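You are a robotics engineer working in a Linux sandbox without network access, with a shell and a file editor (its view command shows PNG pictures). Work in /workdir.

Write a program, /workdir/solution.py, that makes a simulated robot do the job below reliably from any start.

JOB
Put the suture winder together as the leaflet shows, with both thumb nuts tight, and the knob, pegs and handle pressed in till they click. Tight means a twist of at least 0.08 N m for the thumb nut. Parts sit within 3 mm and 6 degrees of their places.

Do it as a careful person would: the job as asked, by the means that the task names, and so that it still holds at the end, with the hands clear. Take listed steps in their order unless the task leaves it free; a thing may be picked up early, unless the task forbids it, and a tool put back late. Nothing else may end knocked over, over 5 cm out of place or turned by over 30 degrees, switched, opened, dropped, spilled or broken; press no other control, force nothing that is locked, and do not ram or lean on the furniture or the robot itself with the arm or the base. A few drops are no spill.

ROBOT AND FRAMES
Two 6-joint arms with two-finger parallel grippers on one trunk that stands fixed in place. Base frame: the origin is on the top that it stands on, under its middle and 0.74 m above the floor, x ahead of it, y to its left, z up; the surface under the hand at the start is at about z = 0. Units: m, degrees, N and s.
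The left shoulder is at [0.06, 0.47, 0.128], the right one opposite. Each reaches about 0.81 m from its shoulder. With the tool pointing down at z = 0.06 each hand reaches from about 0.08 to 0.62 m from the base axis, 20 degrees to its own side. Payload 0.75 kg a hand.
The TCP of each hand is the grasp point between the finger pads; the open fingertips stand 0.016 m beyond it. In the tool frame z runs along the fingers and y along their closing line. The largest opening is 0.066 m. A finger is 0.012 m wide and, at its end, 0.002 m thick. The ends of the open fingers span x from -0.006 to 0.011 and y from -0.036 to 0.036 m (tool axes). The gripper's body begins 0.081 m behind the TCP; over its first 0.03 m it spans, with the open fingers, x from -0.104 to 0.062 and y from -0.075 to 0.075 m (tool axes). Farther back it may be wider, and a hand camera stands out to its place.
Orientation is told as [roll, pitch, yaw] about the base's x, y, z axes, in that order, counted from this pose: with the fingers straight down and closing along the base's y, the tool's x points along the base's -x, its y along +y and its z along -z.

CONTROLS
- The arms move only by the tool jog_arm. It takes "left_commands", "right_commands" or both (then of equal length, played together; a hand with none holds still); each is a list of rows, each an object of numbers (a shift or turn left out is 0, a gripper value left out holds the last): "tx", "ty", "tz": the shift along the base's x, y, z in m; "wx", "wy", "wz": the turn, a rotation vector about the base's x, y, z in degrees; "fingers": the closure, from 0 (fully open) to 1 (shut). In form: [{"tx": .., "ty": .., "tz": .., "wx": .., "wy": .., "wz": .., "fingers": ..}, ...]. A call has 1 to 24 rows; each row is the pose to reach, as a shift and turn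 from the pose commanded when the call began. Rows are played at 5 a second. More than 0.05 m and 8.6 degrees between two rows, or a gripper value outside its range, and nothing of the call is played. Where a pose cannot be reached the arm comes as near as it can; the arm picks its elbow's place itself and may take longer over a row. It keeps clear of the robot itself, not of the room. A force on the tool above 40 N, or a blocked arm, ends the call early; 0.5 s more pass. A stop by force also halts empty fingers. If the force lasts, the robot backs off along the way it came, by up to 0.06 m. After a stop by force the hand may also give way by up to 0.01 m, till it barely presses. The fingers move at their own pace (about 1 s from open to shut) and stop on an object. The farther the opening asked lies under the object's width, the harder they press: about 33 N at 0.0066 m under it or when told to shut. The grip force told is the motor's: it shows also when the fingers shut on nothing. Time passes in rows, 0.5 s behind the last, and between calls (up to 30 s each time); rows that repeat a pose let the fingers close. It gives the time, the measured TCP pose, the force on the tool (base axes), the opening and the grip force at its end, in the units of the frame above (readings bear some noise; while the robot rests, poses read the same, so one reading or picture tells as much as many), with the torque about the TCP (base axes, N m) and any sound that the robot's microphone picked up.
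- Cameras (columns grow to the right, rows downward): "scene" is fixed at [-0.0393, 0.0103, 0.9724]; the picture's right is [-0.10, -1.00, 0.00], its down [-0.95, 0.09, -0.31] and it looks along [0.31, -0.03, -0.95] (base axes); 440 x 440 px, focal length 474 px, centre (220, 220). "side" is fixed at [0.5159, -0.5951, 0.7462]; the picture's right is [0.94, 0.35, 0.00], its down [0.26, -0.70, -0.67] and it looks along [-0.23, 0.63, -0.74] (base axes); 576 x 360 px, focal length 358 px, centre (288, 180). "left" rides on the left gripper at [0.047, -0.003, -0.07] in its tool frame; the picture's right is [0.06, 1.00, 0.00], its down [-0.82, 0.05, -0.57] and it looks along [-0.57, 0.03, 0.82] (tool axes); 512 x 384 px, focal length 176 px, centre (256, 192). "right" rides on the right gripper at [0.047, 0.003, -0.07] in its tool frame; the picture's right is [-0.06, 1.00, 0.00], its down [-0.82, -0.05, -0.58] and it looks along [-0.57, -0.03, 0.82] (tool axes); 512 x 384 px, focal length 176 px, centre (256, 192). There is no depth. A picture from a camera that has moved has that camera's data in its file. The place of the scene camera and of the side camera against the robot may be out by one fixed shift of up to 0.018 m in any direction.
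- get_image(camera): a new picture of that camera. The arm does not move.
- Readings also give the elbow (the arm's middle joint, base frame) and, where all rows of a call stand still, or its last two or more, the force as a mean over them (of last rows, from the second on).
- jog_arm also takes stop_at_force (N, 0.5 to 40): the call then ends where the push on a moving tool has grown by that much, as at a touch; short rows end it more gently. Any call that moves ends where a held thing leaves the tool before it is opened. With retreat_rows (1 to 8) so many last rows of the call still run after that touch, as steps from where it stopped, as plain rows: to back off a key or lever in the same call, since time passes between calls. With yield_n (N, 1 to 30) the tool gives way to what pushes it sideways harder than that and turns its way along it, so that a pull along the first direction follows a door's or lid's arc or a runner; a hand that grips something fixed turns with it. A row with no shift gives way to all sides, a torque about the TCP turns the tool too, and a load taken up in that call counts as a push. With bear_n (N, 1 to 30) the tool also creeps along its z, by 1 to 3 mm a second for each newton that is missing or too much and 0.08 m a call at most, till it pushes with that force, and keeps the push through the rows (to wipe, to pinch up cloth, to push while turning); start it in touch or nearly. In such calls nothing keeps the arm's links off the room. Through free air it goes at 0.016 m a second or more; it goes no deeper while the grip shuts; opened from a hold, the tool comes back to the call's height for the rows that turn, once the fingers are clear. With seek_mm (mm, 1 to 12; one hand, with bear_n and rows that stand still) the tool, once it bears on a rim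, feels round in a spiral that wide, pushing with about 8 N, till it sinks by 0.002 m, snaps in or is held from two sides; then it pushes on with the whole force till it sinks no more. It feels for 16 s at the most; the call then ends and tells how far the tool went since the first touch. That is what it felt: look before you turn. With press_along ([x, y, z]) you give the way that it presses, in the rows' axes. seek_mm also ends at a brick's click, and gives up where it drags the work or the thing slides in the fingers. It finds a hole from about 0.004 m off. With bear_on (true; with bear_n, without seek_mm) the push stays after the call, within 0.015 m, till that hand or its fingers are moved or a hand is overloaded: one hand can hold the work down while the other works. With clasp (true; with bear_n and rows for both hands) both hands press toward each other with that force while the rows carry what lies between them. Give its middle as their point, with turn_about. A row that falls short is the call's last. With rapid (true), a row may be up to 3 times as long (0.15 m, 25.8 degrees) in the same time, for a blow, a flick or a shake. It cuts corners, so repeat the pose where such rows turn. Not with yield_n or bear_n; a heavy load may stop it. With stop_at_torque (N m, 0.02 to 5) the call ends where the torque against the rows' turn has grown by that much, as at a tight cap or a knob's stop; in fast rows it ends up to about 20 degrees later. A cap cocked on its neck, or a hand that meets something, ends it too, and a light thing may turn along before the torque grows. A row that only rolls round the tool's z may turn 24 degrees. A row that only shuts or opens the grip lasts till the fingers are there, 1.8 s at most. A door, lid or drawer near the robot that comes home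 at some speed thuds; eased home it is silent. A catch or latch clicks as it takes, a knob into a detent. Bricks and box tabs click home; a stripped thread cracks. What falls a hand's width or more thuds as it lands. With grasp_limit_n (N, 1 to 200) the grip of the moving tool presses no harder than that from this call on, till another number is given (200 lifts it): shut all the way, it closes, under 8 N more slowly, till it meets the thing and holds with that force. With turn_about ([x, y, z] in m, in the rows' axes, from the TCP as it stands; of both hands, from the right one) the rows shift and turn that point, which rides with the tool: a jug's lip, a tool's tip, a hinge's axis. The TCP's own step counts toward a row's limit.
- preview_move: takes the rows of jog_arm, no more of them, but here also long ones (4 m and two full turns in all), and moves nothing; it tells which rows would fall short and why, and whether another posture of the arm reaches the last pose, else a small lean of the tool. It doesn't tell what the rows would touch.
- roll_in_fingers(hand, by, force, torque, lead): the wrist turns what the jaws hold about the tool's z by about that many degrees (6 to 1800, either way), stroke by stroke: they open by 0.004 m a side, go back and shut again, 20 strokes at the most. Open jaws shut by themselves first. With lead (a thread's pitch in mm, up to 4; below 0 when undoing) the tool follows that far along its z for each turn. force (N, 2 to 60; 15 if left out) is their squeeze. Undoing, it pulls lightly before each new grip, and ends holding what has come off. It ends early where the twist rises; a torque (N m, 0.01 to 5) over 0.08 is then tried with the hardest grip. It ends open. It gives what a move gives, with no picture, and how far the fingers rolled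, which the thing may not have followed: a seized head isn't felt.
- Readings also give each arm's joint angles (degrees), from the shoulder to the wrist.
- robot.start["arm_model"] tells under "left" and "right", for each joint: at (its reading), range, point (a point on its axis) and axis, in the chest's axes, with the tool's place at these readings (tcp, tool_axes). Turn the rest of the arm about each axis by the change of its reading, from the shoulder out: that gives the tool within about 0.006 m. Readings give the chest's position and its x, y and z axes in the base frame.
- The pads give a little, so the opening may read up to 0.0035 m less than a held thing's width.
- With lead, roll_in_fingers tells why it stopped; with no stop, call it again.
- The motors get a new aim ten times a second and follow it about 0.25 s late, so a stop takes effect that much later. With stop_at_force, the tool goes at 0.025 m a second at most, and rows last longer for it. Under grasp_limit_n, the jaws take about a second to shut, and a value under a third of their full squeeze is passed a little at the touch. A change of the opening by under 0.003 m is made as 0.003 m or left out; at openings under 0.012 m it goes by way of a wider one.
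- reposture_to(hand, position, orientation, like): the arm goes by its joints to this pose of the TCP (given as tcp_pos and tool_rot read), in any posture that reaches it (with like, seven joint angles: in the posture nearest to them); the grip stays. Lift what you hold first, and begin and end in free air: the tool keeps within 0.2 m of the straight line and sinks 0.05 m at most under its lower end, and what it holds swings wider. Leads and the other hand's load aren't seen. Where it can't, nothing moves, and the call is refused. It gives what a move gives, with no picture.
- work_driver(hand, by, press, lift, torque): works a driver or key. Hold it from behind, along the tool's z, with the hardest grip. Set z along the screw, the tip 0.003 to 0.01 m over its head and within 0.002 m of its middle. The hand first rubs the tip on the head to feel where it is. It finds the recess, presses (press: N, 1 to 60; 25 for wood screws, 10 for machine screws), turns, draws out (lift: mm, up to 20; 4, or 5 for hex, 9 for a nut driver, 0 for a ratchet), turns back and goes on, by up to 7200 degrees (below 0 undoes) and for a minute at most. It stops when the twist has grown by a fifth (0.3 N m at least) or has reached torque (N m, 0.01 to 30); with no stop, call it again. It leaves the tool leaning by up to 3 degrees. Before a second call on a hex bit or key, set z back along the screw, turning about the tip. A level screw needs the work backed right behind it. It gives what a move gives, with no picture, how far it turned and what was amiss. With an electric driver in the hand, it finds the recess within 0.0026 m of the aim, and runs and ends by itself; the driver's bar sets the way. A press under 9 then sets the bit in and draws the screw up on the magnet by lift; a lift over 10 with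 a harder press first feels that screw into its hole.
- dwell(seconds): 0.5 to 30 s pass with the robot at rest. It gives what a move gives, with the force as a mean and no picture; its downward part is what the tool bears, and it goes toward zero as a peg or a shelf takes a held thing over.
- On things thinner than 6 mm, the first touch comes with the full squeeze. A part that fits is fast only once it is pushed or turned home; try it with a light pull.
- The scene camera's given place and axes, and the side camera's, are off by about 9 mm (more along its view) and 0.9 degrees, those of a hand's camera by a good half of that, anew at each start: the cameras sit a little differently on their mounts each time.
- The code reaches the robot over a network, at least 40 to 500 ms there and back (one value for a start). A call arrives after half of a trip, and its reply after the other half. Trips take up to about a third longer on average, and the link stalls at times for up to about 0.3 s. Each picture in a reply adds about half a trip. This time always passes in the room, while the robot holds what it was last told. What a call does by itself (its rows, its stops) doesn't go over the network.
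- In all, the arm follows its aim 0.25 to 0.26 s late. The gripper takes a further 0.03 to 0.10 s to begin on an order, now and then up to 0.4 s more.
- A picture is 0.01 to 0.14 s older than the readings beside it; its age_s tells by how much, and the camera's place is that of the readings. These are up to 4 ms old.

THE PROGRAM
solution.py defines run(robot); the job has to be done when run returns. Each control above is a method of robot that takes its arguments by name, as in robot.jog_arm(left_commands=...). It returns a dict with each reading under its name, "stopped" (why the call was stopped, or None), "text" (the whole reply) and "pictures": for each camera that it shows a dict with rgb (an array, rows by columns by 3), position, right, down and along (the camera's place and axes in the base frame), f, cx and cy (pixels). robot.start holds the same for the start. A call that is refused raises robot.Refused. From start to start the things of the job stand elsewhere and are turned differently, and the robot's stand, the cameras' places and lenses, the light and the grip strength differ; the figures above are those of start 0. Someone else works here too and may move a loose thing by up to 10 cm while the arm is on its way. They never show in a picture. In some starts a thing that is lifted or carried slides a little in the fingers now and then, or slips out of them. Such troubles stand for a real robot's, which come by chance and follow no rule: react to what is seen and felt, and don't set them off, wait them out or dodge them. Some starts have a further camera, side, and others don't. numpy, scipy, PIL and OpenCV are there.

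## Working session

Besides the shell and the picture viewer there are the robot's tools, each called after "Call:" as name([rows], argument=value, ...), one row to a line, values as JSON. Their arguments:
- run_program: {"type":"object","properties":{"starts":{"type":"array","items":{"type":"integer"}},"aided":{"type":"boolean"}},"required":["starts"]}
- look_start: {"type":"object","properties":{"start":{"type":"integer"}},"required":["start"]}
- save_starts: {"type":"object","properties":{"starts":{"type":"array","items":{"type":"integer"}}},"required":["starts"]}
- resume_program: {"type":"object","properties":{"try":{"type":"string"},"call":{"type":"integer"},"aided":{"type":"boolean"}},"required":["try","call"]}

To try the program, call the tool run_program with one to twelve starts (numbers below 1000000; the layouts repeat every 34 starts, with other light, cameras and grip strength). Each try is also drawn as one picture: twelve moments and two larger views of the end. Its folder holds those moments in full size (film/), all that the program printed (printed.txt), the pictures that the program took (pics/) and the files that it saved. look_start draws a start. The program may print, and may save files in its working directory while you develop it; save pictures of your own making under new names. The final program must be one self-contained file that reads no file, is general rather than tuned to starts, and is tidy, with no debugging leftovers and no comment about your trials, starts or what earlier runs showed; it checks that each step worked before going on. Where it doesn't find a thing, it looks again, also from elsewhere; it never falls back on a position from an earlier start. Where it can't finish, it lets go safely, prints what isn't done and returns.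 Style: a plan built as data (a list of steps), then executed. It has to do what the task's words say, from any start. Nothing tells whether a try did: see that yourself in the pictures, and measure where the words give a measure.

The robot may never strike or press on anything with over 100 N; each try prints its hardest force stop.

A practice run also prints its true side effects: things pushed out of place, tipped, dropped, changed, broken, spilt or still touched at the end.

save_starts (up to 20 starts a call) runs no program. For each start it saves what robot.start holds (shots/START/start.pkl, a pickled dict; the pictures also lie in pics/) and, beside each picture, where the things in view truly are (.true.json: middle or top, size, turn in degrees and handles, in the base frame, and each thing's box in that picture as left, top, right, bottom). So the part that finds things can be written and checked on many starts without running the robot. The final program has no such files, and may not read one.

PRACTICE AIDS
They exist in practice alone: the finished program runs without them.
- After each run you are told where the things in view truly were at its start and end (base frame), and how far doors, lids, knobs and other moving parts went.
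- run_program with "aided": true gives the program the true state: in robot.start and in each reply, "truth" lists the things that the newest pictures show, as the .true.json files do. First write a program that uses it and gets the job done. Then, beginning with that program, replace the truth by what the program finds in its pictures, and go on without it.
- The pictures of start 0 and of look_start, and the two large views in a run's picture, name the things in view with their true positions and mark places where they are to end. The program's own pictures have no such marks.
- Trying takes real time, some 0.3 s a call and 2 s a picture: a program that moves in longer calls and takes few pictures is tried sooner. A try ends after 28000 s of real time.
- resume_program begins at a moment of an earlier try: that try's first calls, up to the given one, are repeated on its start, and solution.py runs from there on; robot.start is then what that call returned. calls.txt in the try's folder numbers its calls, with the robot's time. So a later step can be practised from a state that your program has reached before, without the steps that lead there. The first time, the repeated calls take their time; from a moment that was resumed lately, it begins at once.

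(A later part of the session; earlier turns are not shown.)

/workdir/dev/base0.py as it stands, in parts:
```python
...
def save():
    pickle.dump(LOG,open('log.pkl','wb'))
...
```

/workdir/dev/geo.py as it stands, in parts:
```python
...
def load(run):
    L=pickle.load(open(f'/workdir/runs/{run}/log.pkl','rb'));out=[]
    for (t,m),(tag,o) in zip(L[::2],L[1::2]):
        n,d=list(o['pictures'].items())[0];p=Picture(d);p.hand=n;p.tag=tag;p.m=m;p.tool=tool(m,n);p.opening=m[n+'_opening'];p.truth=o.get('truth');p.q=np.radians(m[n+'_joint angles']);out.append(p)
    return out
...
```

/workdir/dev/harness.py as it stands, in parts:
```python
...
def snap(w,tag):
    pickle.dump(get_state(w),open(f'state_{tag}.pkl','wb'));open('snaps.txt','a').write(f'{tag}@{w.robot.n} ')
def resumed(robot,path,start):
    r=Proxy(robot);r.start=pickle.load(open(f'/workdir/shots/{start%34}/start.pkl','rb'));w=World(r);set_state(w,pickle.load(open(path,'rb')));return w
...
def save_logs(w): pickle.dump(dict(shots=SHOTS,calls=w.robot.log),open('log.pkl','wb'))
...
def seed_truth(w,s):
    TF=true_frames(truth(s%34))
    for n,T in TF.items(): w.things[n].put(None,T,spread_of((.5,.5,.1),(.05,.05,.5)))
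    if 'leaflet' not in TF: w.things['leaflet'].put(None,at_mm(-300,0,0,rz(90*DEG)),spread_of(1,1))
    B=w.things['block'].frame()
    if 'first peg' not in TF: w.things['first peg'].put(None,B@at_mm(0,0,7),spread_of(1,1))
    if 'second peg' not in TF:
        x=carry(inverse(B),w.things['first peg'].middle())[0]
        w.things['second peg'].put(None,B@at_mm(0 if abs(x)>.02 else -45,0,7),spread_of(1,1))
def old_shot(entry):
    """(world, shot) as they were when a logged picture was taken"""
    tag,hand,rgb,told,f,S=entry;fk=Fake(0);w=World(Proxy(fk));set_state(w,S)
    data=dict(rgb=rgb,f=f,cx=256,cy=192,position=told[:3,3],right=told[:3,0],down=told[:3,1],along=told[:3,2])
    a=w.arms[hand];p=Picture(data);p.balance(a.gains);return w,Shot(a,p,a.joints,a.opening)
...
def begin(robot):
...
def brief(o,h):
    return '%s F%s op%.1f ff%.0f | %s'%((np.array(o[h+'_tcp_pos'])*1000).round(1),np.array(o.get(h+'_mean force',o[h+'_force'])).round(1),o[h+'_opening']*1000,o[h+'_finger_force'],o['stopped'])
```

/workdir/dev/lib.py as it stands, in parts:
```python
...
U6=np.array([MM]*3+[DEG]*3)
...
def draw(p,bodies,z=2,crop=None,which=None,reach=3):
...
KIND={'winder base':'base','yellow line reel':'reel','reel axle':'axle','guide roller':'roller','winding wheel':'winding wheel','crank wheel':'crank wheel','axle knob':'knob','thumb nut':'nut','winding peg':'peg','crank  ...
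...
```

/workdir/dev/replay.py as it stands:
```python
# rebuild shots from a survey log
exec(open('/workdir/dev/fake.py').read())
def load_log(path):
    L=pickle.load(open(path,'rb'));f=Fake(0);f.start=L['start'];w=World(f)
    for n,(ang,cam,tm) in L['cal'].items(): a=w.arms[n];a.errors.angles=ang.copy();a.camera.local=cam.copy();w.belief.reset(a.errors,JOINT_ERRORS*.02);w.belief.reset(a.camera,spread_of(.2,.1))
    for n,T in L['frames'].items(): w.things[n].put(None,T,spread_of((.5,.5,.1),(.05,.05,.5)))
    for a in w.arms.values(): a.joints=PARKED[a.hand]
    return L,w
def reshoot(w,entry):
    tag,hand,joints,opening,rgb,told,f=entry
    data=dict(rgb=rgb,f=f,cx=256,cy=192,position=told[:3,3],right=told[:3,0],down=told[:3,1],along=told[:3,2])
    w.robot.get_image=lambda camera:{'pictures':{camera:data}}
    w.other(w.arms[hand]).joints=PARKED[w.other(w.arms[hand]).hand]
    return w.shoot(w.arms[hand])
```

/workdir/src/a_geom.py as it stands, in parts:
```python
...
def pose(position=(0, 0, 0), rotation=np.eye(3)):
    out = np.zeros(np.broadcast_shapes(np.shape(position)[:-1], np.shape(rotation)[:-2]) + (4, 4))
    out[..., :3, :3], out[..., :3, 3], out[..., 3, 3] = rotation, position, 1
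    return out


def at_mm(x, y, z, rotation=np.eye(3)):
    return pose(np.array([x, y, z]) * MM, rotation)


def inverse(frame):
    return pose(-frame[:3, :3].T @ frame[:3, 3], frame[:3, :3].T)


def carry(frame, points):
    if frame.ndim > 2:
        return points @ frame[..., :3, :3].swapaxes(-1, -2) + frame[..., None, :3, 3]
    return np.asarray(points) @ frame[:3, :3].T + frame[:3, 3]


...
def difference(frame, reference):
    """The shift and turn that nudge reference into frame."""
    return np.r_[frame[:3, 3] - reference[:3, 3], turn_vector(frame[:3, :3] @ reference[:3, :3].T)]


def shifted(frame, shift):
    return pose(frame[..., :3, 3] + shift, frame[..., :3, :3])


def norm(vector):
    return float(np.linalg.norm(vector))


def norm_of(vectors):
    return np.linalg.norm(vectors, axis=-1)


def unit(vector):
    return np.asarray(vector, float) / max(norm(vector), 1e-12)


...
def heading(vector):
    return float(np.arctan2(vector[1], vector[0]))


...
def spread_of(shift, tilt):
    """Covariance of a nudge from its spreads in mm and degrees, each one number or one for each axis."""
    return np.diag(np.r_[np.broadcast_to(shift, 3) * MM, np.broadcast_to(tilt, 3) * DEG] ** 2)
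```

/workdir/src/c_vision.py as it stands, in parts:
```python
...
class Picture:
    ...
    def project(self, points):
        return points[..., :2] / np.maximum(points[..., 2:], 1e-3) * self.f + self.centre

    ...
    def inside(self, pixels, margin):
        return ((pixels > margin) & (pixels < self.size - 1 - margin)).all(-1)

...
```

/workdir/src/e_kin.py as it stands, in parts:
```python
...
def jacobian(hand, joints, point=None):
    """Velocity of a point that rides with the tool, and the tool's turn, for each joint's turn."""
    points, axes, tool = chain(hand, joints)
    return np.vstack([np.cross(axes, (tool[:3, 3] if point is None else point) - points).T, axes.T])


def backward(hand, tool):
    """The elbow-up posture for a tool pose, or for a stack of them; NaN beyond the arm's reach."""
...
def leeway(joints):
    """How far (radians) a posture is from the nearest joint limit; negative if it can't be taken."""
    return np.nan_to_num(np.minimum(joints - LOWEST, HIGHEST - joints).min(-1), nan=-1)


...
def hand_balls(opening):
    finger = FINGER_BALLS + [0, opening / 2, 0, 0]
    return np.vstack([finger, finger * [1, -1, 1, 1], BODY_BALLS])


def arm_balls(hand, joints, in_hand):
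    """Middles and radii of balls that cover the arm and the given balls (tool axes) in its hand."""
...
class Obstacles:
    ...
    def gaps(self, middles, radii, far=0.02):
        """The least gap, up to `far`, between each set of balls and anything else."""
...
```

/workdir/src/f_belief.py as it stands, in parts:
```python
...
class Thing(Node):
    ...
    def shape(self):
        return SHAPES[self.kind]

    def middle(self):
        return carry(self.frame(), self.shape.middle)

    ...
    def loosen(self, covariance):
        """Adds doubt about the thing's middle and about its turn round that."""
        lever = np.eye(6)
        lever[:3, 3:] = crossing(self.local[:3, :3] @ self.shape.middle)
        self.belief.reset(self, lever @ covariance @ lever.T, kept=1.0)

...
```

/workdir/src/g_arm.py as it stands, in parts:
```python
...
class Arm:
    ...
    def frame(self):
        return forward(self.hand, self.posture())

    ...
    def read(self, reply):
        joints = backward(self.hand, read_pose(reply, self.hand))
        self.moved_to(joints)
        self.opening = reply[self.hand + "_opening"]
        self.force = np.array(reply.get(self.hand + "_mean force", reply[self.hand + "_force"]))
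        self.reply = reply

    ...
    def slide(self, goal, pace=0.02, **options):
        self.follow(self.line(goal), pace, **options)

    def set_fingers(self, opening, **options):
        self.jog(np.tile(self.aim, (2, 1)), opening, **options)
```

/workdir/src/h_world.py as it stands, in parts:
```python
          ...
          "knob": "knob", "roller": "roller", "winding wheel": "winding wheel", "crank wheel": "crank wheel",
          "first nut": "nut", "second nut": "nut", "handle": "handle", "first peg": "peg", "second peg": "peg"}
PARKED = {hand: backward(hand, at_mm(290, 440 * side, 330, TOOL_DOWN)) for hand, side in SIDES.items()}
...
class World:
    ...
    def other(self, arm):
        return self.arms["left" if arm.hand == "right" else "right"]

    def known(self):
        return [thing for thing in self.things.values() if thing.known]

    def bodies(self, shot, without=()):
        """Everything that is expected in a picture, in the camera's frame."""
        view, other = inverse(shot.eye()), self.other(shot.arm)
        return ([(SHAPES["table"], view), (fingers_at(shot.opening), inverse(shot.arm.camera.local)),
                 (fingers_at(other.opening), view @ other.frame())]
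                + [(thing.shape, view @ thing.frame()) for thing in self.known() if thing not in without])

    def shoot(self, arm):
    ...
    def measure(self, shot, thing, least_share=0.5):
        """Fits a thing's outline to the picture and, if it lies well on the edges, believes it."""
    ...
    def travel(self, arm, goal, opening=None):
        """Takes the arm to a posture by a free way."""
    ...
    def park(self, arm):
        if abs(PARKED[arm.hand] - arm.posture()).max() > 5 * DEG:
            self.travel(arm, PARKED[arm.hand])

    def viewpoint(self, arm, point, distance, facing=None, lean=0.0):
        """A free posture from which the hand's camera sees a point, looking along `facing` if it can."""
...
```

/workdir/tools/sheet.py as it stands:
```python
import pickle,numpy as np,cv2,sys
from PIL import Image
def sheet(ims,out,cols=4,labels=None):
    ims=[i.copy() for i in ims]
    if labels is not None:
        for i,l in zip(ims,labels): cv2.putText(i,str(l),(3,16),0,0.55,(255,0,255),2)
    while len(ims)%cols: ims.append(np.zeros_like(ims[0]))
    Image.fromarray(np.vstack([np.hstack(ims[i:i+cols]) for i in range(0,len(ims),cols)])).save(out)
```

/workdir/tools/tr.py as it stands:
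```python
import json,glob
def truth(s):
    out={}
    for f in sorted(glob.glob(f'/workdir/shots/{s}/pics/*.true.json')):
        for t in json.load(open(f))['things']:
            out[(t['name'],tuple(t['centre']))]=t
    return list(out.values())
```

Call:
run_program(starts=[2], aided=true)

```text
start 2: the program crashed; ended at 141 s after 59 calls; force stops 0; side effects: none; picture: runs/012_start2/film.png
truly, at the start (base frame, m): winder base middle [0.314, -0.003, 0.04], turned -86.0 degrees; yellow line reel middle [0.328, 0.254, 0.055], turned -48.0 degrees; reel axle middle [0.237, 0.275, 0.022], turned -168.0 degrees; guide roller middle [0.155, 0.317, 0.01], turned 47.0 degrees; winding wheel middle [0.374, -0.419, 0.014], turned -110.0 degrees; crank wheel middle [0.063, -0.12, 0.014], turned -155.0 degrees; axle knob middle [0.242, 0.201, 0.022], turned -177.0 degrees; thumb nut middle [0.129, -0.252, 0.006], turned 11.0 degrees; thumb nut middle [0.581, -0.297, 0.006], turned -111.0 degrees; winding peg middle [0.41, -0.215, 0.038], turned -92.0 degrees; winding peg middle [0.408, -0.26, 0.038], turned -92.0 degrees; crank handle middle [0.218, -0.219, 0.008], turned -113.0 degrees; spool rest middle [0.288, 0.252, 0.017], turned -87.0 degrees; leaflet middle [0.532, 0.105, 0.133], turned -91.0 degrees; peg block middle [0.408, -0.26, 0.009], turned -92.0 degrees
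truly, at the end (base frame, m): winder base middle [0.314, -0.003, 0.04], turned -86.0 degrees; yellow line reel middle [0.328, 0.254, 0.055], turned -48.0 degrees; reel axle middle [0.237, 0.275, 0.022], turned -168.0 degrees; guide roller middle [0.155, 0.317, 0.01], turned 47.0 degrees; winding wheel middle [0.374, -0.419, 0.014], turned -110.0 degrees; crank wheel middle [0.063, -0.12, 0.014], turned -155.0 degrees; axle knob middle [0.242, 0.201, 0.022], turned -177.0 degrees; thumb nut middle [0.129, -0.252, 0.006], turned 11.0 degrees; thumb nut middle [0.581, -0.297, 0.006], turned -111.0 degrees; winding peg middle [0.41, -0.215, 0.038], turned -92.0 degrees; winding peg middle [0.408, -0.26, 0.038], turned -92.0 degrees; crank handle middle [0.218, -0.219, 0.008], turned -113.0 degrees; peg block middle [0.408, -0.26, 0.009], turned -92.0 degrees; spool rest middle [0.288, 0.252, 0.017], turned -87.0 degrees
spot [ 0.49 -0.38] 0.0813937267939684
vertical [13.02 25.66 94.77 -2.55 59.68  1.11]
 tipz 3.3 cmd-read [1.91 2.48 1.5 ] [ 0.28  0.08 -0.48 -0.05  0.11  0.34] [0.11 0.19 4.01] [-0.15  0.3   0.01]
 tipz 1.8 cmd-read [ 1.81  2.18 -0.  ] [ 0.24  0.2  -0.34 -0.06 -0.14  0.32] [-5.04 -1.64  7.54] [-0.02 -0.01  0.02]
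 tipz 1.7 cmd-read [ 1.81  2.18 -2.9 ] [ 0.24  0.48 -0.19 -0.07 -0.58  0.34] [-1.59 -1.43 13.63] [-0.07  0.4  -0.04]
 tipz 1.6 cmd-read [ 1.81  2.28 -5.8 ] [ 0.25  0.77 -0.04 -0.08 -1.01  0.38] [-2.78 -0.94 20.29] [-0.06  0.48 -0.04]
 tipz 1.6 cmd-read [ 1.81  2.28 -8.8 ] [ 0.25  1.08  0.1  -0.1  -1.46  0.5 ] [-8.41 -2.04 24.3 ] [-0.1   0.55 -0.05]
 tipz 1.5 cmd-read [  1.81   2.28 -11.7 ] [ 0.26  1.43  0.15 -0.11 -1.75  0.52] [-10.23  -3.1   29.66] [-0.09  0.74 -0.05]
Traceback (most recent call last):
  File "solution.py", line 23, in run
    T=pose(np.r_[P,0]-rot@FINGERTIP+[0,0,.05],rot);w.travel(R,backward('right',T),0.);R.slide(shifted(T,[0,0,-.042]),.01)
                                                                                      ~~~~~~~^^^^^^^^^^^^^^^^^^^^^^^^^^^^
  File "/workdir/src/g_arm.py", line 156, in slide
    self.follow(self.line(goal), pace, **options)
                ~~~~~~~~~^^^^^^
  File "/workdir/src/g_arm.py", line 152, in line
    raise Trouble(f"the {self.hand} arm can't go straight there")
<run_path>.Trouble: the right arm can't go straight there
```

```bash
cd /workdir; cat > tmp/v.py <<'E'
exec(open('/workdir/dev/lib.py').read());exec(open('/workdir/dev/harness.py').read())
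L=pickle.load(open('runs/012_start2/log.pkl','rb'));ims=[];leaf=[]
for e in L['shots']:
    w,sh=old_shot(e)
    if e[0]=='cheek':
        t=w.things['base'];w.measure(sh,t,0);c=sh.picture.project(carry(inverse(sh.eye())@t.frame(),np.array([-88,25,55])*MM)).astype(int)
        ims.append(draw(sh.picture,w.bodies(sh),4,(c[0]-45,c[1]-45,c[0]+45,c[1]+45),[(t.shape,inverse(sh.eye())@t.frame())]))
    if e[0]=='leaf':
        F=w.things['leaflet'].frame();u,v=np.meshgrid(np.linspace(-220,220,1100),np.linspace(275,-10,800))
        P=np.stack([u,-96+(v-3)*188/262,v],-1)*MM
        px=sh.picture.project(carry(inverse(sh.eye())@F,P.reshape(-1,3))).reshape(800,1100,2).astype(np.float32)
        leaf.append(cv2.remap(e[2],px[...,0],px[...,1],cv2.INTER_CUBIC))
print(len(ims),len(leaf))
top=np.hstack(ims+[ims[0]*0]*(4-len(ims)));lf=leaf[0] if len(leaf)==1 else np.hstack([leaf[0][:,:550],leaf[1][:,550:]])
from PIL import Image
Image.fromarray(np.vstack([top,cv2.resize(lf,(1440,900))])).save('tmp/a.png')
E
python3 tmp/v.py; cat runs/012_start2/snaps.txt
```

```text
4 2
cal@31 
```

View /workdir/tmp/a.png

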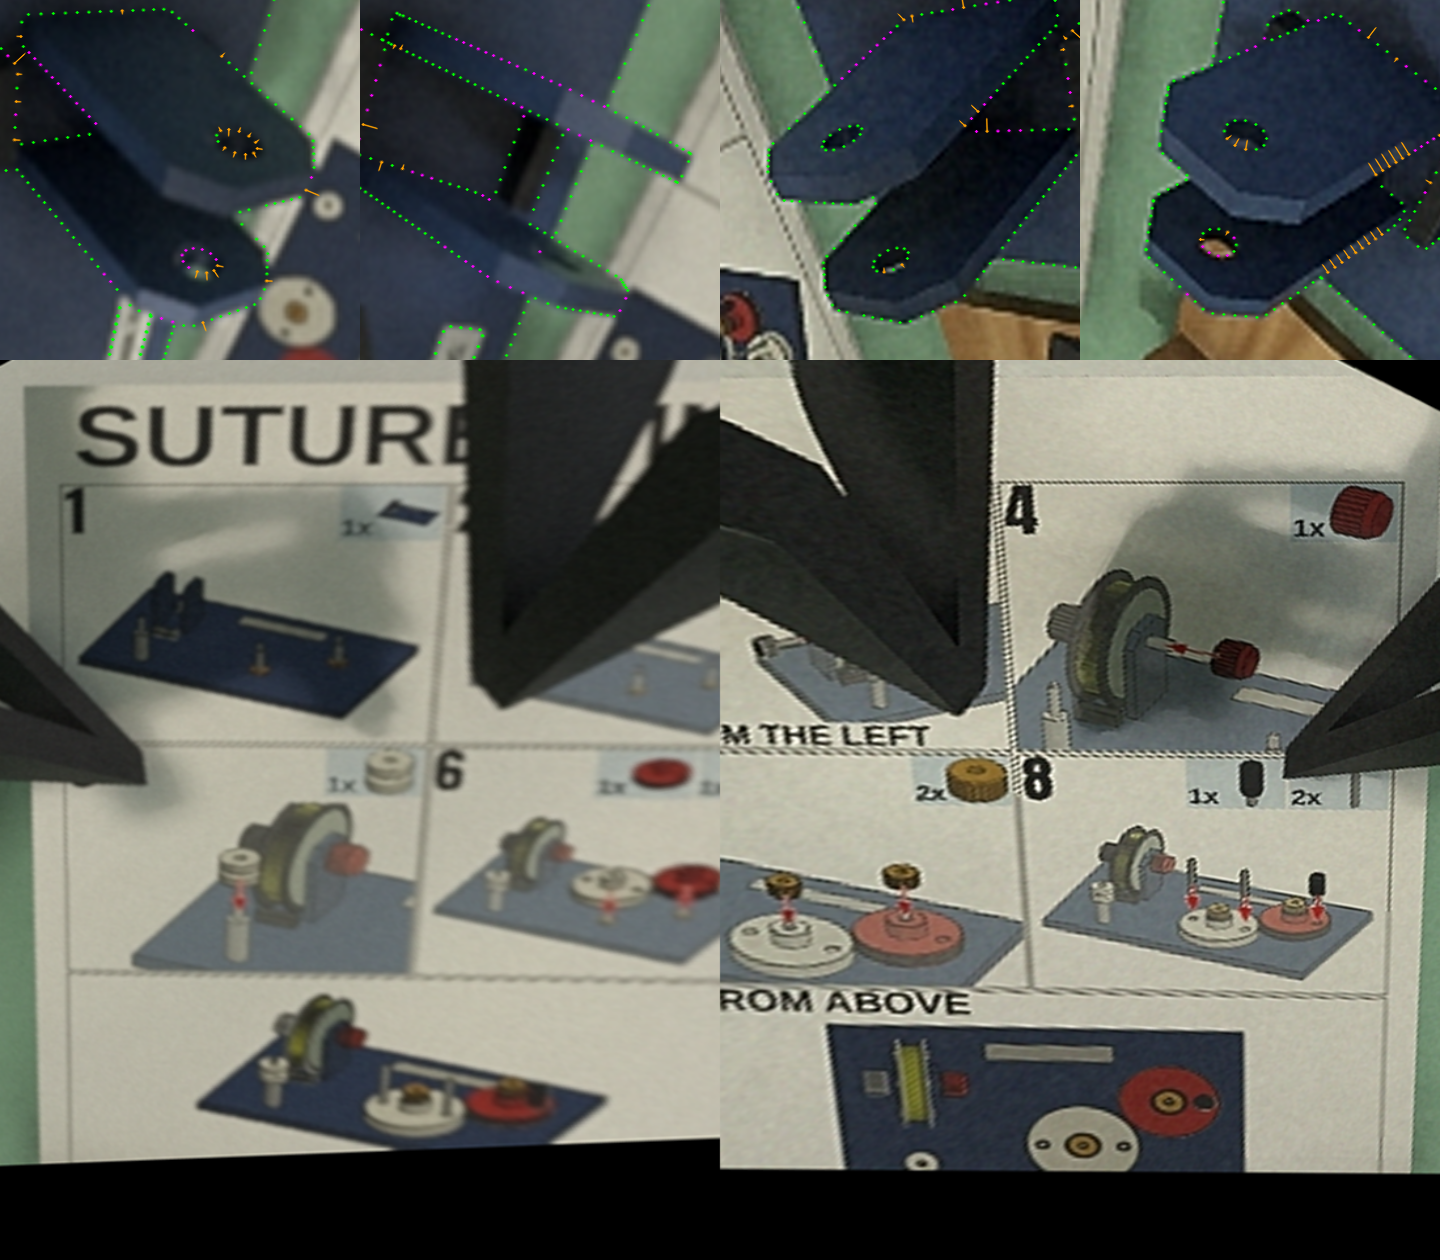

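```bash
cd /workdir
cat > src/i_grip.py <<'E'


# ---------------------------------------------------------------- choosing how to hold a part

def spins(step):
    return pose(rotation=rz(np.radians(np.arange(0, 360, step))))


@dataclass(eq=False)
class Grip:
    """A part's pose in the tool's axes, and its width between the fingers."""
    hold: np.ndarray
    width: float


def across(height, width, slants, bite=4.0, step=360):
    """Grips over a part's diameter at a height (mm) on its axis, with the axis slanted against the fingers."""
    return [Grip(pose(FINGERTIP - bite * MM * EZ, ry(slant * DEG) @ TOOL_DOWN) @ at_mm(0, 0, -height) @ spin, width * MM)
            for slant in sorted({sign * slant for slant in slants for sign in (-1, 1)}) for spin in spins(step)]


GRIPS = {
    "reel": [Grip(at_mm(3, 0, 43, rx(side * 90 * DEG)) @ at_mm(0, 0, -10.5), 21 * MM) for side in (-1, 1)],
    "axle": across(62, 24, (40, 50, 60, 70)),
    "knob": across(9.5, 24, (40, 50, 60, 70)),
    "roller": across(7.5, 24, (0, 15, 30, 45)),
    "winding wheel": across(21, 26, (0, 15, 30), step=20),
    "crank wheel": across(21, 26, (0, 15, 30), step=20),
    "nut": across(8, 22, (0, 15, 30)),
    "peg": across(32, 7, (0, 15, 30, 45)),
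    "handle": across(29, 16, (45, 52, 60), bite=3),
}
TURNS = {kind: spins({"winding wheel": 180, "crank wheel": 360}.get(kind, 10)) for kind in GRIPS}


def strain(postures, tools):
    """How awkward postures are: the tool far from upright, or joints near their limits."""
    near = np.exp(-np.minimum(postures - LOWEST, HIGHEST - postures).clip(0) / (10 * DEG)) @ [1, 1, 2, 1, 1, 0.5]
    return np.arccos(-tools[..., 2, 2].clip(-1, 1)) ** 2 + near + 0.1 * abs(postures[..., 3])


@dataclass(eq=False)
class Stance:
    """An arm's way to hold a part at a site; `away` leads from there to where the hand hovers."""
    arm: Arm
    grip: Grip
    tool: np.ndarray
    away: np.ndarray
    cost: float

    def hover(self):
        return backward(self.arm.hand, shifted(self.tool, self.away))


class Site:
    """Where a part is to be taken or left. With no `away`, the hand comes along its fingers."""

    def __init__(self, kind, frame, obstacles, slack, away=None):
        self.kind, self.frame, self.obstacles, self.slack, self.away = kind, frame, obstacles, slack, away
        self.choices, self.best = functools.cache(self.choices), functools.cache(self.best)

    def choices(self, arm, grip):
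        """Tool poses, ways out, postures and costs for each turn round the part's axis, whatever is in the way."""
        tools = self.frame @ TURNS[self.kind] @ inverse(grip.hold)
        aways = np.broadcast_to(-0.045 * tools[:, :3, 2] if self.away is None else self.away, (len(tools), 3))
        postures = backward(arm.hand, shifted(tools[:, None], aways[:, None] * np.c_[[0, 0.3, 0.65, 1]]))
        usable = (leeway(postures).min(1) > 2 * DEG) & (abs(np.diff(postures, axis=1)).max((1, 2)) < 0.6)
        return tools, aways, postures, np.where(usable, strain(postures, tools[:, None]).mean(1), np.inf)

    def bound(self, arm, grip):
        return self.choices(arm, grip)[3].min()

    def best(self, arm, grip):
        tools, aways, postures, costs = self.choices(arm, grip)
        balls, obstacles = hand_balls(grip.width + 2 * self.slack), self.obstacles[arm]
        best = Stance(arm, grip, None, None, np.inf)
        for k in np.argsort(costs):
            if costs[k] + 0.1 >= best.cost:
                break
            middles, radii = arm_balls(arm.hand, postures[k], balls)
            fingers = radii < 0.011
            far = obstacles.gaps(middles[:, ~fingers], radii[~fingers]).min()
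            near = obstacles.gaps(middles[:2, fingers], radii[fingers]).min() if far > 3 * MM else 0
            cost = costs[k] + 1.5 * np.exp(-near / (2 * MM)) + 3 * np.exp(-far / (5 * MM))
            if near > 0.3 * MM and cost < best.cost:
                best = Stance(arm, grip, tools[k], aways[k], cost)
        return best


def best_carry(source, target, arms, grips, worst=np.inf):
    """The cost of the easiest way to carry a part from one site to another, and its two stances."""
    bounds = {choice: source.bound(*choice) + target.bound(*choice) for choice in itertools.product(arms, grips)}
    best = (np.inf, None, None)
    for choice in sorted(bounds, key=bounds.get):
        if bounds[choice] >= worst:
            break
        first = source.best(*choice)
        if first.cost + target.bound(*choice) < worst and first.cost + target.best(*choice).cost < worst:
            worst = first.cost + target.best(*choice).cost
            best = (worst, first, target.best(*choice))
    return best
E
cat > src/j_skill.py <<'E'


# ---------------------------------------------------------------- taking and placing

@dataclass(frozen=True, eq=False)
class Seat:
    """Where a part belongs, in the axes of the thing that takes it, and its way there from the first touch."""
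    host: str
    frame: np.ndarray
    stroke: np.ndarray


def seat(host, x, y, z, stroke, rotation=np.eye(3)):
    return Seat(host, at_mm(x, y, z, rotation), np.array(stroke) * MM)


SEATS = {
    "reel": seat("base", CHEEKS[0] - 10.5, *CHEEKS[1:], (0, 0, -58), ry(90 * DEG)),
    "axle": seat("base", CHEEKS[0] - CHEEK_FACE + 53, *CHEEKS[1:], (53, 0, 0), ry(-90 * DEG)),
    "knob": seat("base", CHEEKS[0] + CHEEK_FACE + 0.9, *CHEEKS[1:], (-15, 0, 0), ry(90 * DEG)),
    "roller": seat("base", *POST, 52, (0, 0, -26)),
    "winding wheel": seat("base", *STUDS[0], 18, (0, 0, -39.7)),
    "crank wheel": seat("base", *STUDS[1], 18, (0, 0, -39.7)),
    "first nut": seat("base", *STUDS[0], 46, (0, 0, -11.7)),
    "second nut": seat("base", *STUDS[1], 46, (0, 0, -11.7)),
    "handle": seat("crank wheel", HANDLE_CIRCLE, 0, 1.5, (0, 0, -11.5)),
    "first peg": seat("winding wheel", PEG_CIRCLE, 0, 1, (0, 0, -12)),
    "second peg": seat("winding wheel", -PEG_CIRCLE, 0, 1, (0, 0, -12)),
}
HOVER = 0.014


def nearest_turn(kind, frame, wanted):
    """Of the poses in which the part looks as at frame, the one that is turned least against `wanted`."""
    relative = frame[:3, :3].T @ wanted[:3, :3]
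    angle = np.arctan2(relative[1, 0] - relative[0, 1], relative[0, 0] + relative[1, 1])
    step = 2 * np.pi / len(TURNS[kind]) if len(TURNS[kind]) < 3 else 1e-6
    return frame @ pose(rotation=rz(step * np.round(angle / step)))


class Hands:
    def __init__(self, world):
        self.world, self.things, self.arms = world, world.things, list(world.arms.values())

    def site(self, thing, frame, slack, away=None):
        obstacles = {arm: self.world.obstacles(arm, [thing], alone=True) for arm in self.arms}
        return Site(thing.kind, frame, obstacles, slack, away)

    def home(self, thing):
        """A part's place and its stroke, in the robot's axes."""
        host = self.things[SEATS[thing.name].host].frame()
        return host @ SEATS[thing.name].frame, host[:3, :3] @ SEATS[thing.name].stroke

    def home_site(self, thing):
        frame, stroke = self.home(thing)
        return self.site(thing, frame, 2.5 * MM, -stroke - HOVER * unit(stroke))

    def glance(self, arm, *things):
        """Takes a picture, checks the calibration on the landmarks in it, and measures the given things."""
        shot = self.world.shoot(arm)
        for name in LANDMARKS:
            if self.things[name] not in things:
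                self.world.measure(shot, self.things[name])
        return [self.world.measure(shot, thing) for thing in things]

    def take(self, thing, stance):
        arm, grip = stance.arm, stance.grip
        self.world.travel(arm, stance.hover(), grip.width + 14 * MM)
        for share in (0.35, 0):
            found = self.glance(arm, thing)
            tool = nearest_turn(thing.kind, thing.frame(), stance.tool @ grip.hold) @ inverse(grip.hold)
            arm.slide(shifted(tool, share * stance.away), 0.01)
            log("take", thing.name, found[0] and round(found[0].share, 2), "miss", difference(arm.frame(), shifted(tool, share * stance.away)) / U6)
        arm.set_fingers(0)
        log("closed", arm.opening / MM, arm.reply[arm.hand + "_finger_force"], difference(arm.frame(), tool) / U6)
        held = nearest_turn(thing.kind, thing.frame(), arm.frame() @ grip.hold)
        local = inverse(arm.frame()) @ held
        thing.put(arm, arm.frame() @ shifted(grip.hold, (local[:3, 3] - grip.hold[:3, 3]) * [1, 0, 1]), spread_of((1, 0.3, 1), (1.5, 3, 1.5)))
        arm.held = thing
        arm.slide(shifted(arm.frame(), [0, 0, 0.035]), 0.008)
        found = self.glance(arm, thing)
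        log("lifted", arm.opening / MM, found[0] and round(found[0].share, 2), difference(thing.local, grip.hold) / U6)

    def tool_for(self, thing, frame):
        return nearest_turn(thing.kind, frame, thing.frame()) @ inverse(thing.local)

    def progress(self, thing):
        """How far a part is short of its place along the stroke, and how far its leading end is off to the side."""
        frame, stroke = self.home(thing)
        off = frame[:3, 3] - thing.frame()[:3, 3]
        short = off @ unit(stroke)
        return short, norm(off - short * unit(stroke))

    def line_up(self, thing, stance):
        arm, host = stance.arm, self.things[SEATS[thing.name].host]
        self.world.travel(arm, stance.hover())
        for gap in (0.007, 0.002):
            found = self.glance(arm, thing, host)
            frame, stroke = self.home(thing)
            tool = shifted(self.tool_for(thing, frame), -stroke - gap * unit(stroke))
            arm.slide(tool, 0.005)
            log("line up", [f and round(f.share, 2) for f in found], "hold", difference(thing.local, stance.grip.hold) / U6, "miss", difference(arm.frame(), tool) / U6)

    def let_go(self, thing, stance):
        arm = stance.arm
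        arm.set_fingers(stance.grip.width + 7 * MM)
        thing.put(None, thing.frame(), spread_of(1, 2))
        arm.held = None
        arm.slide(shifted(arm.frame(), -0.04 * arm.frame()[:3, 2]), 0.01)
E
cat >> dev/harness.py <<'E'
def log(*a): print(*[round(x,2) if isinstance(x,float) else x for x in a])
def state(h,t,tag=''):
    a=t.parent;s,o=h.progress(t);print(tag,'short %.1f off %.1f'%(s/MM,o/MM),'F',a.force.round(0),'op %.1f'%(a.opening/MM),a.reply['stopped'] or '')
def said(a):
    T=a.reply['text'];print('   >>',' | '.join(l for l in T.split('\n') if not any(k in l[:24] for k in('left_','right_','chest','time:')))[:420])
E
cat > solution.py <<'E'
exec(open('/workdir/dev/lib.py').read());exec(open('/workdir/dev/harness.py').read())
def run(robot):
    w=resumed(robot,'/workdir/runs/012_start2/state_cal.pkl',2);h=Hands(w)
    try:
        for n in('reel','axle'):
            t=w.things[n];w.robot.tag=n;t.loosen(spread_of(1,2))
            c,s1,s2=best_carry(h.site(t,t.frame(),7*MM),h.home_site(t),h.arms,GRIPS[t.kind]);a=s1.arm
            h.take(t,s1);h.line_up(t,s2);snap(w,n)
            F,st=h.home(t);N=int(norm(st)/.008)+1
            for k in range(N+1):
                a.slide(shifted(h.tool_for(t,F),-st*(1-k/N)+unit(st)*.003),.004,learn=False);state(h,t)
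                if h.progress(t)[0]>norm(st)*(1-k/N)+.003: break
            said(a);h.glance(a,t);state(h,t)
            h.let_go(t,s2);f=h.glance(a,t);print('end',f[0] and f[0].share,np.array(h.progress(t))/MM)
    finally: save_logs(w)
E
```

```text
(no output)
```

Call:
resume_program(try="012_start2", call=31, aided=true)

```text
start 2: the program ran to its end; ended at 157 s after 51 calls; force stops 0; side effects: none; picture: runs/013_start2/film.png
truly, at the start (base frame, m): winder base middle [0.314, -0.003, 0.04], turned -86.0 degrees; yellow line reel middle [0.328, 0.254, 0.055], turned -48.0 degrees; reel axle middle [0.237, 0.275, 0.022], turned -168.0 degrees; guide roller middle [0.155, 0.317, 0.01], turned 47.0 degrees; winding wheel middle [0.374, -0.419, 0.014], turned -110.0 degrees; crank wheel middle [0.063, -0.12, 0.014], turned -155.0 degrees; axle knob middle [0.242, 0.201, 0.022], turned -177.0 degrees; thumb nut middle [0.129, -0.252, 0.006], turned 11.0 degrees; thumb nut middle [0.581, -0.297, 0.006], turned -111.0 degrees; winding peg middle [0.41, -0.215, 0.038], turned -92.0 degrees; winding peg middle [0.408, -0.26, 0.038], turned -92.0 degrees; crank handle middle [0.218, -0.219, 0.008], turned -113.0 degrees; spool rest middle [0.288, 0.252, 0.017], turned -87.0 degrees; leaflet middle [0.532, 0.105, 0.133], turned -91.0 degrees; peg block middle [0.408, -0.26, 0.009], turned -92.0 degrees
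truly, at the end (base frame, m): winder base middle [0.314, -0.003, 0.04], turned -86.0 degrees; yellow line reel middle [0.331, 0.085, 0.061], turned -176.0 degrees; reel axle middle [0.332, 0.087, 0.066], turned -176.0 degrees; guide roller middle [0.155, 0.317, 0.01], turned 47.0 degrees; winding wheel middle [0.374, -0.419, 0.014], turned -110.0 degrees; crank wheel middle [0.063, -0.12, 0.014], turned -155.0 degrees; axle knob middle [0.24, 0.2, 0.022], turned -176.0 degrees; thumb nut middle [0.129, -0.252, 0.006], turned 11.0 degrees; thumb nut middle [0.581, -0.297, 0.006], turned -111.0 degrees; winding peg middle [0.41, -0.215, 0.038], turned -92.0 degrees; winding peg middle [0.408, -0.26, 0.038], turned -92.0 degrees; crank handle middle [0.218, -0.219, 0.008], turned -113.0 degrees; spool rest middle [0.286, 0.252, 0.017], turned -86.0 degrees; leaflet middle [0.532, 0.105, 0.133], turned -91.0 degrees; peg block middle [0.408, -0.26, 0.009], turned -92.0 degrees
take reel 0.9 miss [-1.    1.44 -0.93  0.24  0.12 -0.15]
take reel 0.73 miss [ 1.07  0.27 -1.05  0.19  0.22  0.04]
closed 20.3 23.5 [ 0.53  1.01 -1.88 -0.01  0.5  -0.16]
lifted 20.3 0.69 [-0.3  -0.24 -2.68  0.7  -0.02 -0.21]
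line up [0.63, 0.89] hold [-0.32 -0.29 -2.63  0.74 -0.03 -0.21] miss [-0.11  0.32 -0.47  0.16  0.01 -0.02]
line up [0.65, 0.88] hold [-0.34 -0.31 -2.61  0.77 -0.06 -0.21] miss [ 0.    0.21 -3.97  0.39  0.17 -0.02]
 short 55.2 off 1.6 F [  9. -12.   1.] op 20.3 
 short 46.3 off 1.2 F [-3.  3.  0.] op 20.3 
 short 40.3 off 0.5 F [ 2. -2.  4.] op 20.3 
 short 33.1 off 0.7 F [ 2. -2.  4.] op 20.3 
 short 24.8 off 0.7 F [-2.  4.  0.] op 20.3 
 short 19.5 off 0.6 F [ 1. -1.  4.] op 20.3 
 short 11.3 off 1.2 F [-1. -1.  3.] op 20.3 
 short 5.9 off 0.5 F [ 1. -1.  4.] op 20.3 
 short -3.3 off 1.2 F [-1.  1.  2.] op 20.3 
   >> left joints allow a turn about the tool's z of: [230.0, -110.0]
 short -4.2 off 1.5 F [-1.  1.  2.] op 20.3 
end 0.8742138364779874 [-7.47  0.99]
take axle 0.76 miss [ 0.46  0.8   2.06 -0.02 -0.31 -0.05]
take axle 0.64 miss [ 1.32  0.59  1.59 -0.24 -0.43 -0.16]
closed 28.5 23.7 [ 0.99  1.03  0.84 -0.22 -0.41 -0.37]
lifted 22.5 0.66 [ 1.11 -0.88  1.03  0.34  0.5  -0.95]
line up [0.57, 0.71] hold [ 1.13 -0.91  0.93  0.37  0.85 -0.95] miss [ 0.19 -1.64 -0.96  0.02 -0.13 -0.  ]
line up [0.5, 0.77] hold [ 1.1  -0.9   0.96  0.38  0.96 -0.93] miss [ 0.61 -0.91  0.35 -0.15  0.02 -0.14]
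 short 49.7 off 0.6 F [-6.  5. -0.] op 22.5 
 short 42.0 off 1.6 F [-7.  7. -0.] op 22.5 
 short 34.8 off 1.2 F [-6.  7. -1.] op 22.5 
 short 27.5 off 1.7 F [-6.  7. -1.] op 22.5 
 short 19.1 off 1.4 F [-6.  6. -1.] op 22.5 
 short 12.3 off 1.5 F [-6.  7. -1.] op 22.5 
 short 4.3 off 1.5 F [-6.  9. -1.] op 22.5 
 short 0.8 off 3.1 F [-10.  16.   0.] op 22.5 
   >> left joints allow a turn about the tool's z of: [300.0, -40.0]
 short 0.4 off 3.0 F [-10.  16.   0.] op 22.5 
end 0.8813559322033898 [-0.    0.77]
```

```bash
cd /workdir; cat > dev/show.py <<'E'
# usage: show.py run 'tag:thing:half:index,...' -> tmp/a.png
exec(open('/workdir/dev/lib.py').read());exec(open('/workdir/dev/harness.py').read())
L=pickle.load(open(f'/workdir/runs/{sys.argv[1]}/log.pkl','rb'));ims=[];lab=[];S=L['shots']
if len(sys.argv)<3: print([(i,e[0],e[1][0]) for i,e in enumerate(S)]);sys.exit()
for spec in sys.argv[2].split(','):
    i,name,half,*raw=spec.split(':');half=int(half);w,sh=old_shot(S[int(i)]);t=w.things[name];r=w.measure(sh,t,0)
    c=sh.picture.project(carry(inverse(sh.eye()),t.middle())).astype(int).clip(half,[512-half,384-half]) if half<192 else np.array([256,192]);z=int(np.ceil(180/half))
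    B=w.bodies(sh);im=draw(sh.picture,B,z,(c[0]-half,c[1]-half,c[0]+half,c[1]+half),[(SHAPES['table'],None)] if raw==['r'] else B if raw==['a'] else [(t.shape,inverse(sh.eye())@t.frame())])
    ims.append(cv2.resize(im,(360,360),interpolation=cv2.INTER_AREA));lab.append(f'{i} {name} '+(f'{r.share:.2f} {r.points}' if r else 'none'))
sheet(ims,'/workdir/tmp/a.png',min(4,len(ims)),lab)
E
python3 dev/show.py 013_start2; python3 dev/show.py 013_start2 0:reel:90:r,2:reel:100:r,4:reel:110:r,6:reel:70:r,7:axle:60:a,8:axle:70:a,11:axle:70:r,13:axle:60:r
```

```text
[(0, 'reel', 'l'), (1, 'reel', 'l'), (2, 'reel', 'l'), (3, 'reel', 'l'), (4, 'reel', 'l'), (5, 'reel', 'l'), (6, 'reel', 'l'), (7, 'axle', 'l'), (8, 'axle', 'l'), (9, 'axle', 'l'), (10, 'axle', 'l'), (11, 'axle', 'l'), (12, 'axle', 'l'), (13, 'axle', 'l')]
```

View /workdir/tmp/a.png

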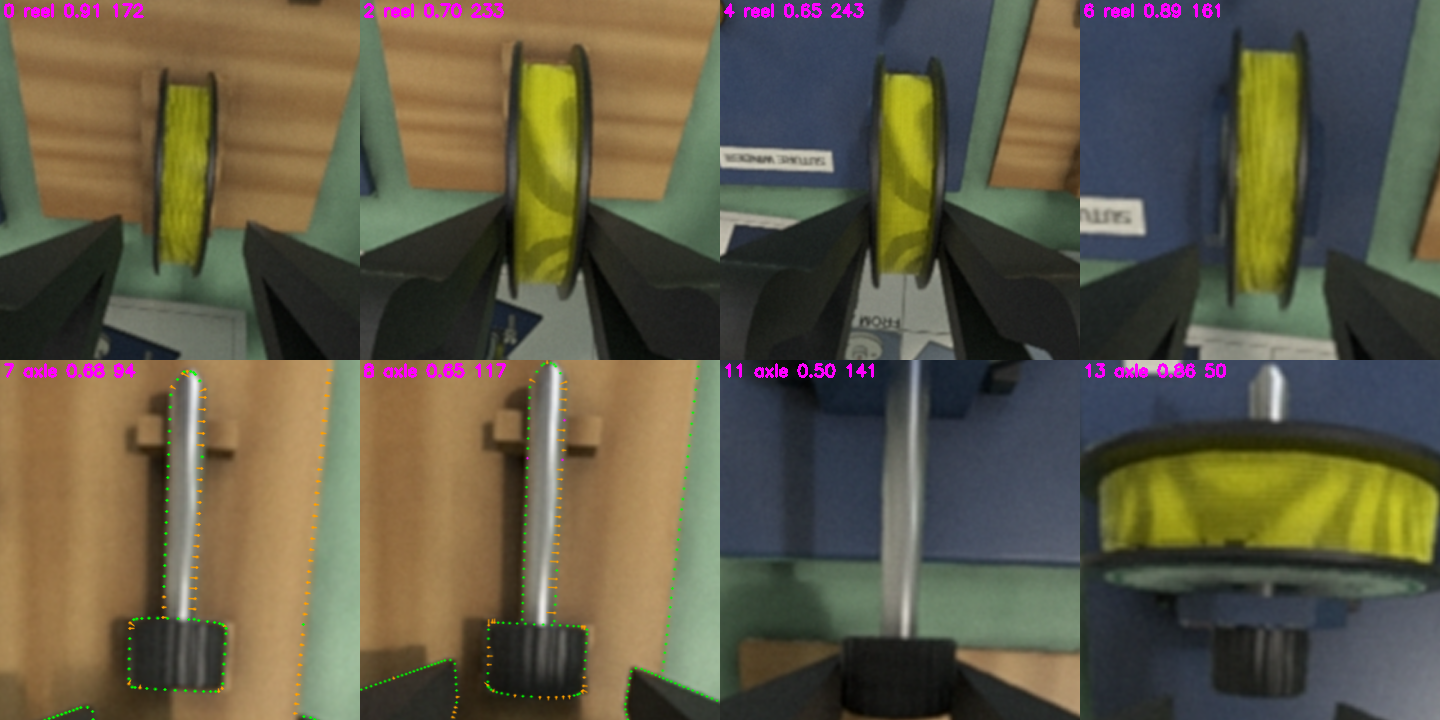

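```bash
cd /workdir; cat > tmp/v.py <<'E'
exec(open('/workdir/dev/lib.py').read());exec(open('/workdir/dev/replay.py').read())
C=[]
for s in (2,5,12,26):
    L,w=load_log(f'/workdir/runs/011_start{s}/log.pkl')
    for e in L['log']:
        sh=reshoot(w,e);t=w.things['reel'];V=inverse(sh.eye())@t.frame();m=carry(V,t.shape.middle)
        if m[2]<.02: continue
        c=sh.picture.project(m)
        if not sh.picture.inside(c,30): continue
        C.append((abs(V[:3,2]@unit(m))/norm(m)**2,e[4],c,m[2]))
C.sort(key=lambda c:-c[0]);ims=[]
for _,im,c,d in C[:4]:
    h=int(.05/d*176);ims.append(cv2.resize(cv2.getRectSubPix(im,(2*h,2*h),tuple(c)),(360,360),interpolation=cv2.INTER_CUBIC))
L=pickle.load(open('runs/006_start24/log.pkl','rb'))
print([t for t,o in L if o.get('pictures')])
for t,o in L:
    if 'reel' in str(t) and o.get('pictures') and len(ims)<8:
        im=list(o['pictures'].values())[0]['rgb'];ims.append(cv2.resize(im[40:260,146:366],(360,360),interpolation=cv2.INTER_CUBIC))
sheet(ims,'tmp/a.png',4)
E
python3 tmp/v.py
```

```text
['reel axle', 'reel axle', 'reel axle', 'reel axle', 'reel axle', 'reel axle', 'reel axle', 'axle knob', 'axle knob', 'axle knob', 'axle knob', 'axle knob', 'axle knob', 'axle knob', 'yellow line reel', 'yellow line reel', 'yellow line reel', 'yellow line reel', 'yellow line reel', 'yellow line reel', 'yellow line reel', 'guide roller', 'guide roller', 'guide roller', 'guide roller', 'guide roller', 'guide roller', 'guide roller', 'base', 'base', 'base', 'base', 'base', 'base', 'base', 'base', 'base', 'base', 'base', 'base', 'base', 'base', 'base', 'base', 'base', 'base', 'base', 'base', 'base', 'winding wheel', 'winding wheel', 'winding wheel', 'winding wheel', 'winding wheel', 'crank wheel', 'crank wheel', 'crank wheel', 'crank wheel',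 'crank wheel', 'thumb nut', 'thumb nut', 'crank handle', 'crank handle', 'crank handle', 'crank handle', 'crank handle', 'winding peg', 'winding peg', 'winding peg', 'winding peg', 'winding peg', 'base', 'base', 'base', 'base', 'base', 'base', 'base', 'base', 'base', 'base', 'base', 'base', 'base', 'base']
```

View /workdir/tmp/a.png

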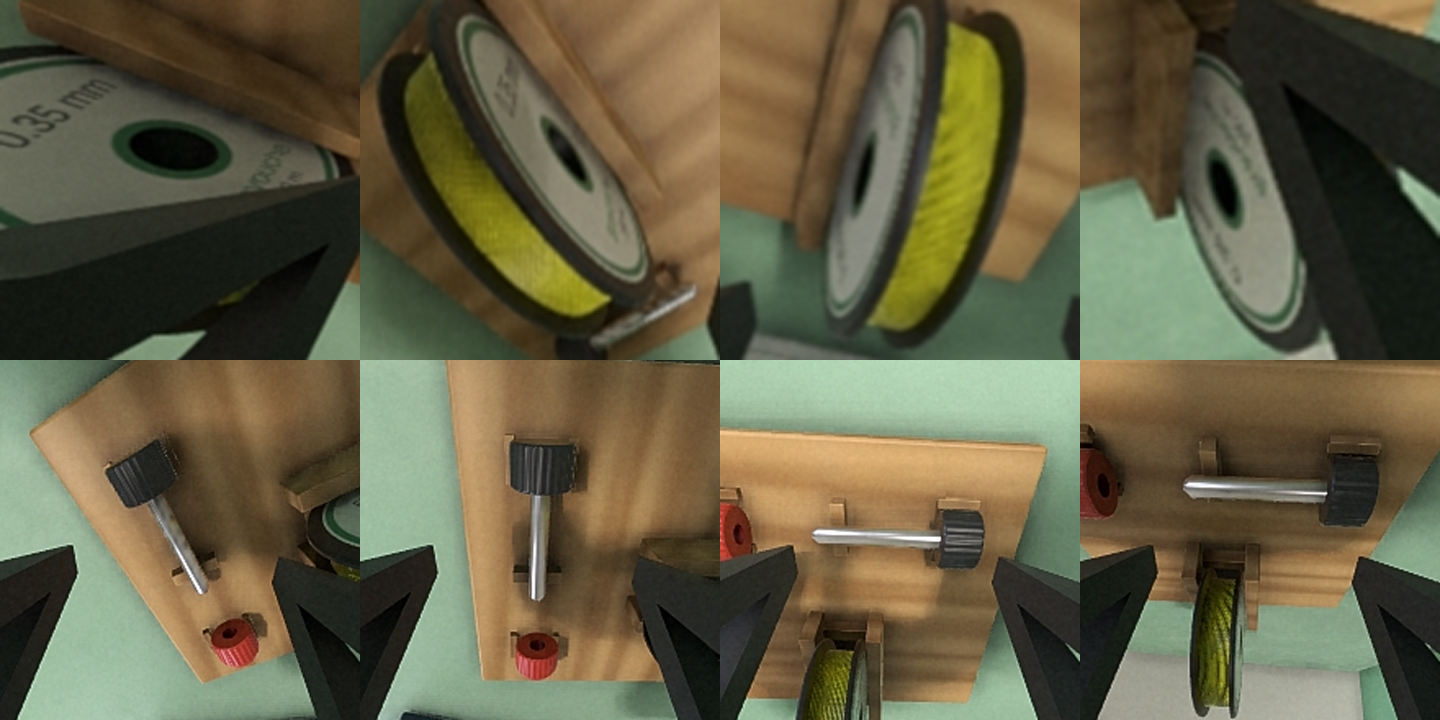

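```bash
cd /workdir; python3 - <<'E'
s=open('src/j_skill.py').read()
s=s.replace('''seat("base", CHEEKS[0] - 10.5, *CHEEKS[1:], (0, 0, -58), ry(90 * DEG))''','''seat("base", CHEEKS[0] - 10.5, CHEEKS[1], 60, (0, 0, -65), ry(90 * DEG))''')
s+='''
    def perches(self, thing):
        """Sites on free parts of the table where a part can be left and taken anew."""
        points = np.vstack([other.points()[::7, :2] for other in self.world.known() if other is not thing])
        rim = ConvexHull(np.vstack([points, [shoulder[:2] for shoulder in SHOULDERS.values()]])).equations
        spots = np.mgrid[0.1:0.6:0.015, -0.4:0.4:0.015].reshape(2, -1).T
        room = np.min([cKDTree(points).query(spots)[0], norm_of(spots) - 0.06,
                       -(spots @ rim[:, :2].T + rim[:, 2]).max(1) + 0.02], 0) - thing.shape.radius
        reach = np.max([norm_of(spots - shoulder[:2]) for shoulder in SHOULDERS.values()], 0)
        merit, obstacles = np.where(room > 0.015, room.clip(0, 0.07) - 0.2 * reach, -np.inf), None
        for _ in range(8):
            if np.isinf(merit.max()):
                return
            spot = spots[merit.argmax()]
            merit[norm_of(spots - spot) < 0.08] = -np.inf
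            lying = thing.kind in ("reel", "axle", "handle")
            rest = at_mm(0, 0, thing.shape.high[0] / MM, ry(90 * DEG)) @ pose(-thing.shape.middle) if lying else np.eye(4)
            for spin in spins(30 if lying else 60 if len(TURNS[thing.kind]) < 3 else 360):
                frame = pose((*spot, 0)) @ spin @ rest
                obstacles = obstacles or self.site(thing, frame, 0).obstacles
                yield Site(thing.kind, frame, obstacles, 6 * MM, 0.04 * EZ)

    def set_down(self, thing, stance):
        arm = stance.arm
        self.world.travel(arm, stance.hover())
        self.glance(arm, thing)
        frame = stance.tool @ stance.grip.hold
        tool = nearest_turn(thing.kind, frame, thing.frame()) @ inverse(thing.local)
        arm.slide(shifted(tool, 0.008 * EZ), 0.01)
        arm.slide(shifted(tool, -0.002 * EZ), 0.004, learn=False)
        log("down", difference(arm.frame(), tool) / U6, arm.force)
        self.let_go(thing, stance)
        thing.put(None, shifted(thing.frame() if 0 else nearest_turn(thing.kind, frame, thing.frame()), 0), ON_TABLE)
'''
open('src/j_skill.py','w').write(s)
E
cat > solution.py <<'E'
exec(open('/workdir/dev/lib.py').read());exec(open('/workdir/dev/harness.py').read())
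def run(robot):
    w=resumed(robot,'/workdir/runs/012_start2/state_cal.pkl',2);h=Hands(w);L,R=h.arms
    try:
        w.robot.tag='stiff';P=[.2,-.07];P=[.49,-.38];rot=rz(.2)@TOOL_DOWN
        T=pose(np.r_[P,0]-rot@FINGERTIP+[0,0,.05],rot);w.travel(R,backward('right',T),0.);R.slide(shifted(T,[0,0,-.047]),.01)
        a0=R.aim+np.radians([0,1.3,0.4,0,0,0]);R.jog(np.tile(a0,(3,1)));out=[]
        for j,amp in((0,.8),(2,.6),(3,2),(4,2),(5,1.5),(1,.6)):
            for k in(1,0,-1,0):
                a=a0.copy();a[j]+=k*amp*DEG;R.jog(np.tile(a,(4,1)))
                out.append((j,R.aim-R.joints,jacobian('right',R.joints).T@np.r_[R.force,R.reply['right_ft_torque']],R.joints))
        pickle.dump(out,open('stiff.pkl','wb'));R.slide(T,.01);w.park(R)
        for n in('reel','axle','knob'):
            t=w.things[n];w.robot.tag=n;t.loosen(spread_of(1,2));src=h.site(t,t.frame(),7*MM);best=(np.inf,None,None);t0=time.time()
            for p in h.perches(t):
                c=best_carry(src,p,[L],GRIPS[t.kind],best[0])
                if c[0]<best[0]: best=c
            c,s1,s2=best;print(n,c,s2.tool[:3,3],time.time()-t0)
            h.take(t,s1);h.set_down(t,s2)
            for k in range(3):
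                f=h.glance(L,t);print('lies',f[0] and round(f[0].share,2),t.middle()/MM,[x['centre'] for x in w.robot.last.get('truth',[]) if KIND[x['name']]==n]);t.loosen(ON_TABLE);w.robot.dwell(seconds=6)
        w.robot.tag='rest';F=w.things['rest'].frame()
        for x,f in((-45,0),(45,180),(-45,90),(45,90)):
            q=w.viewpoint(L,carry(F,np.array([x,-50,12])*MM),.125,heading(F[:3,0])+f*DEG,15*DEG)
            if q is not None: w.travel(L,q,.066);h.glance(L)
    finally: save_logs(w)
E
```

```text
(no output)
```

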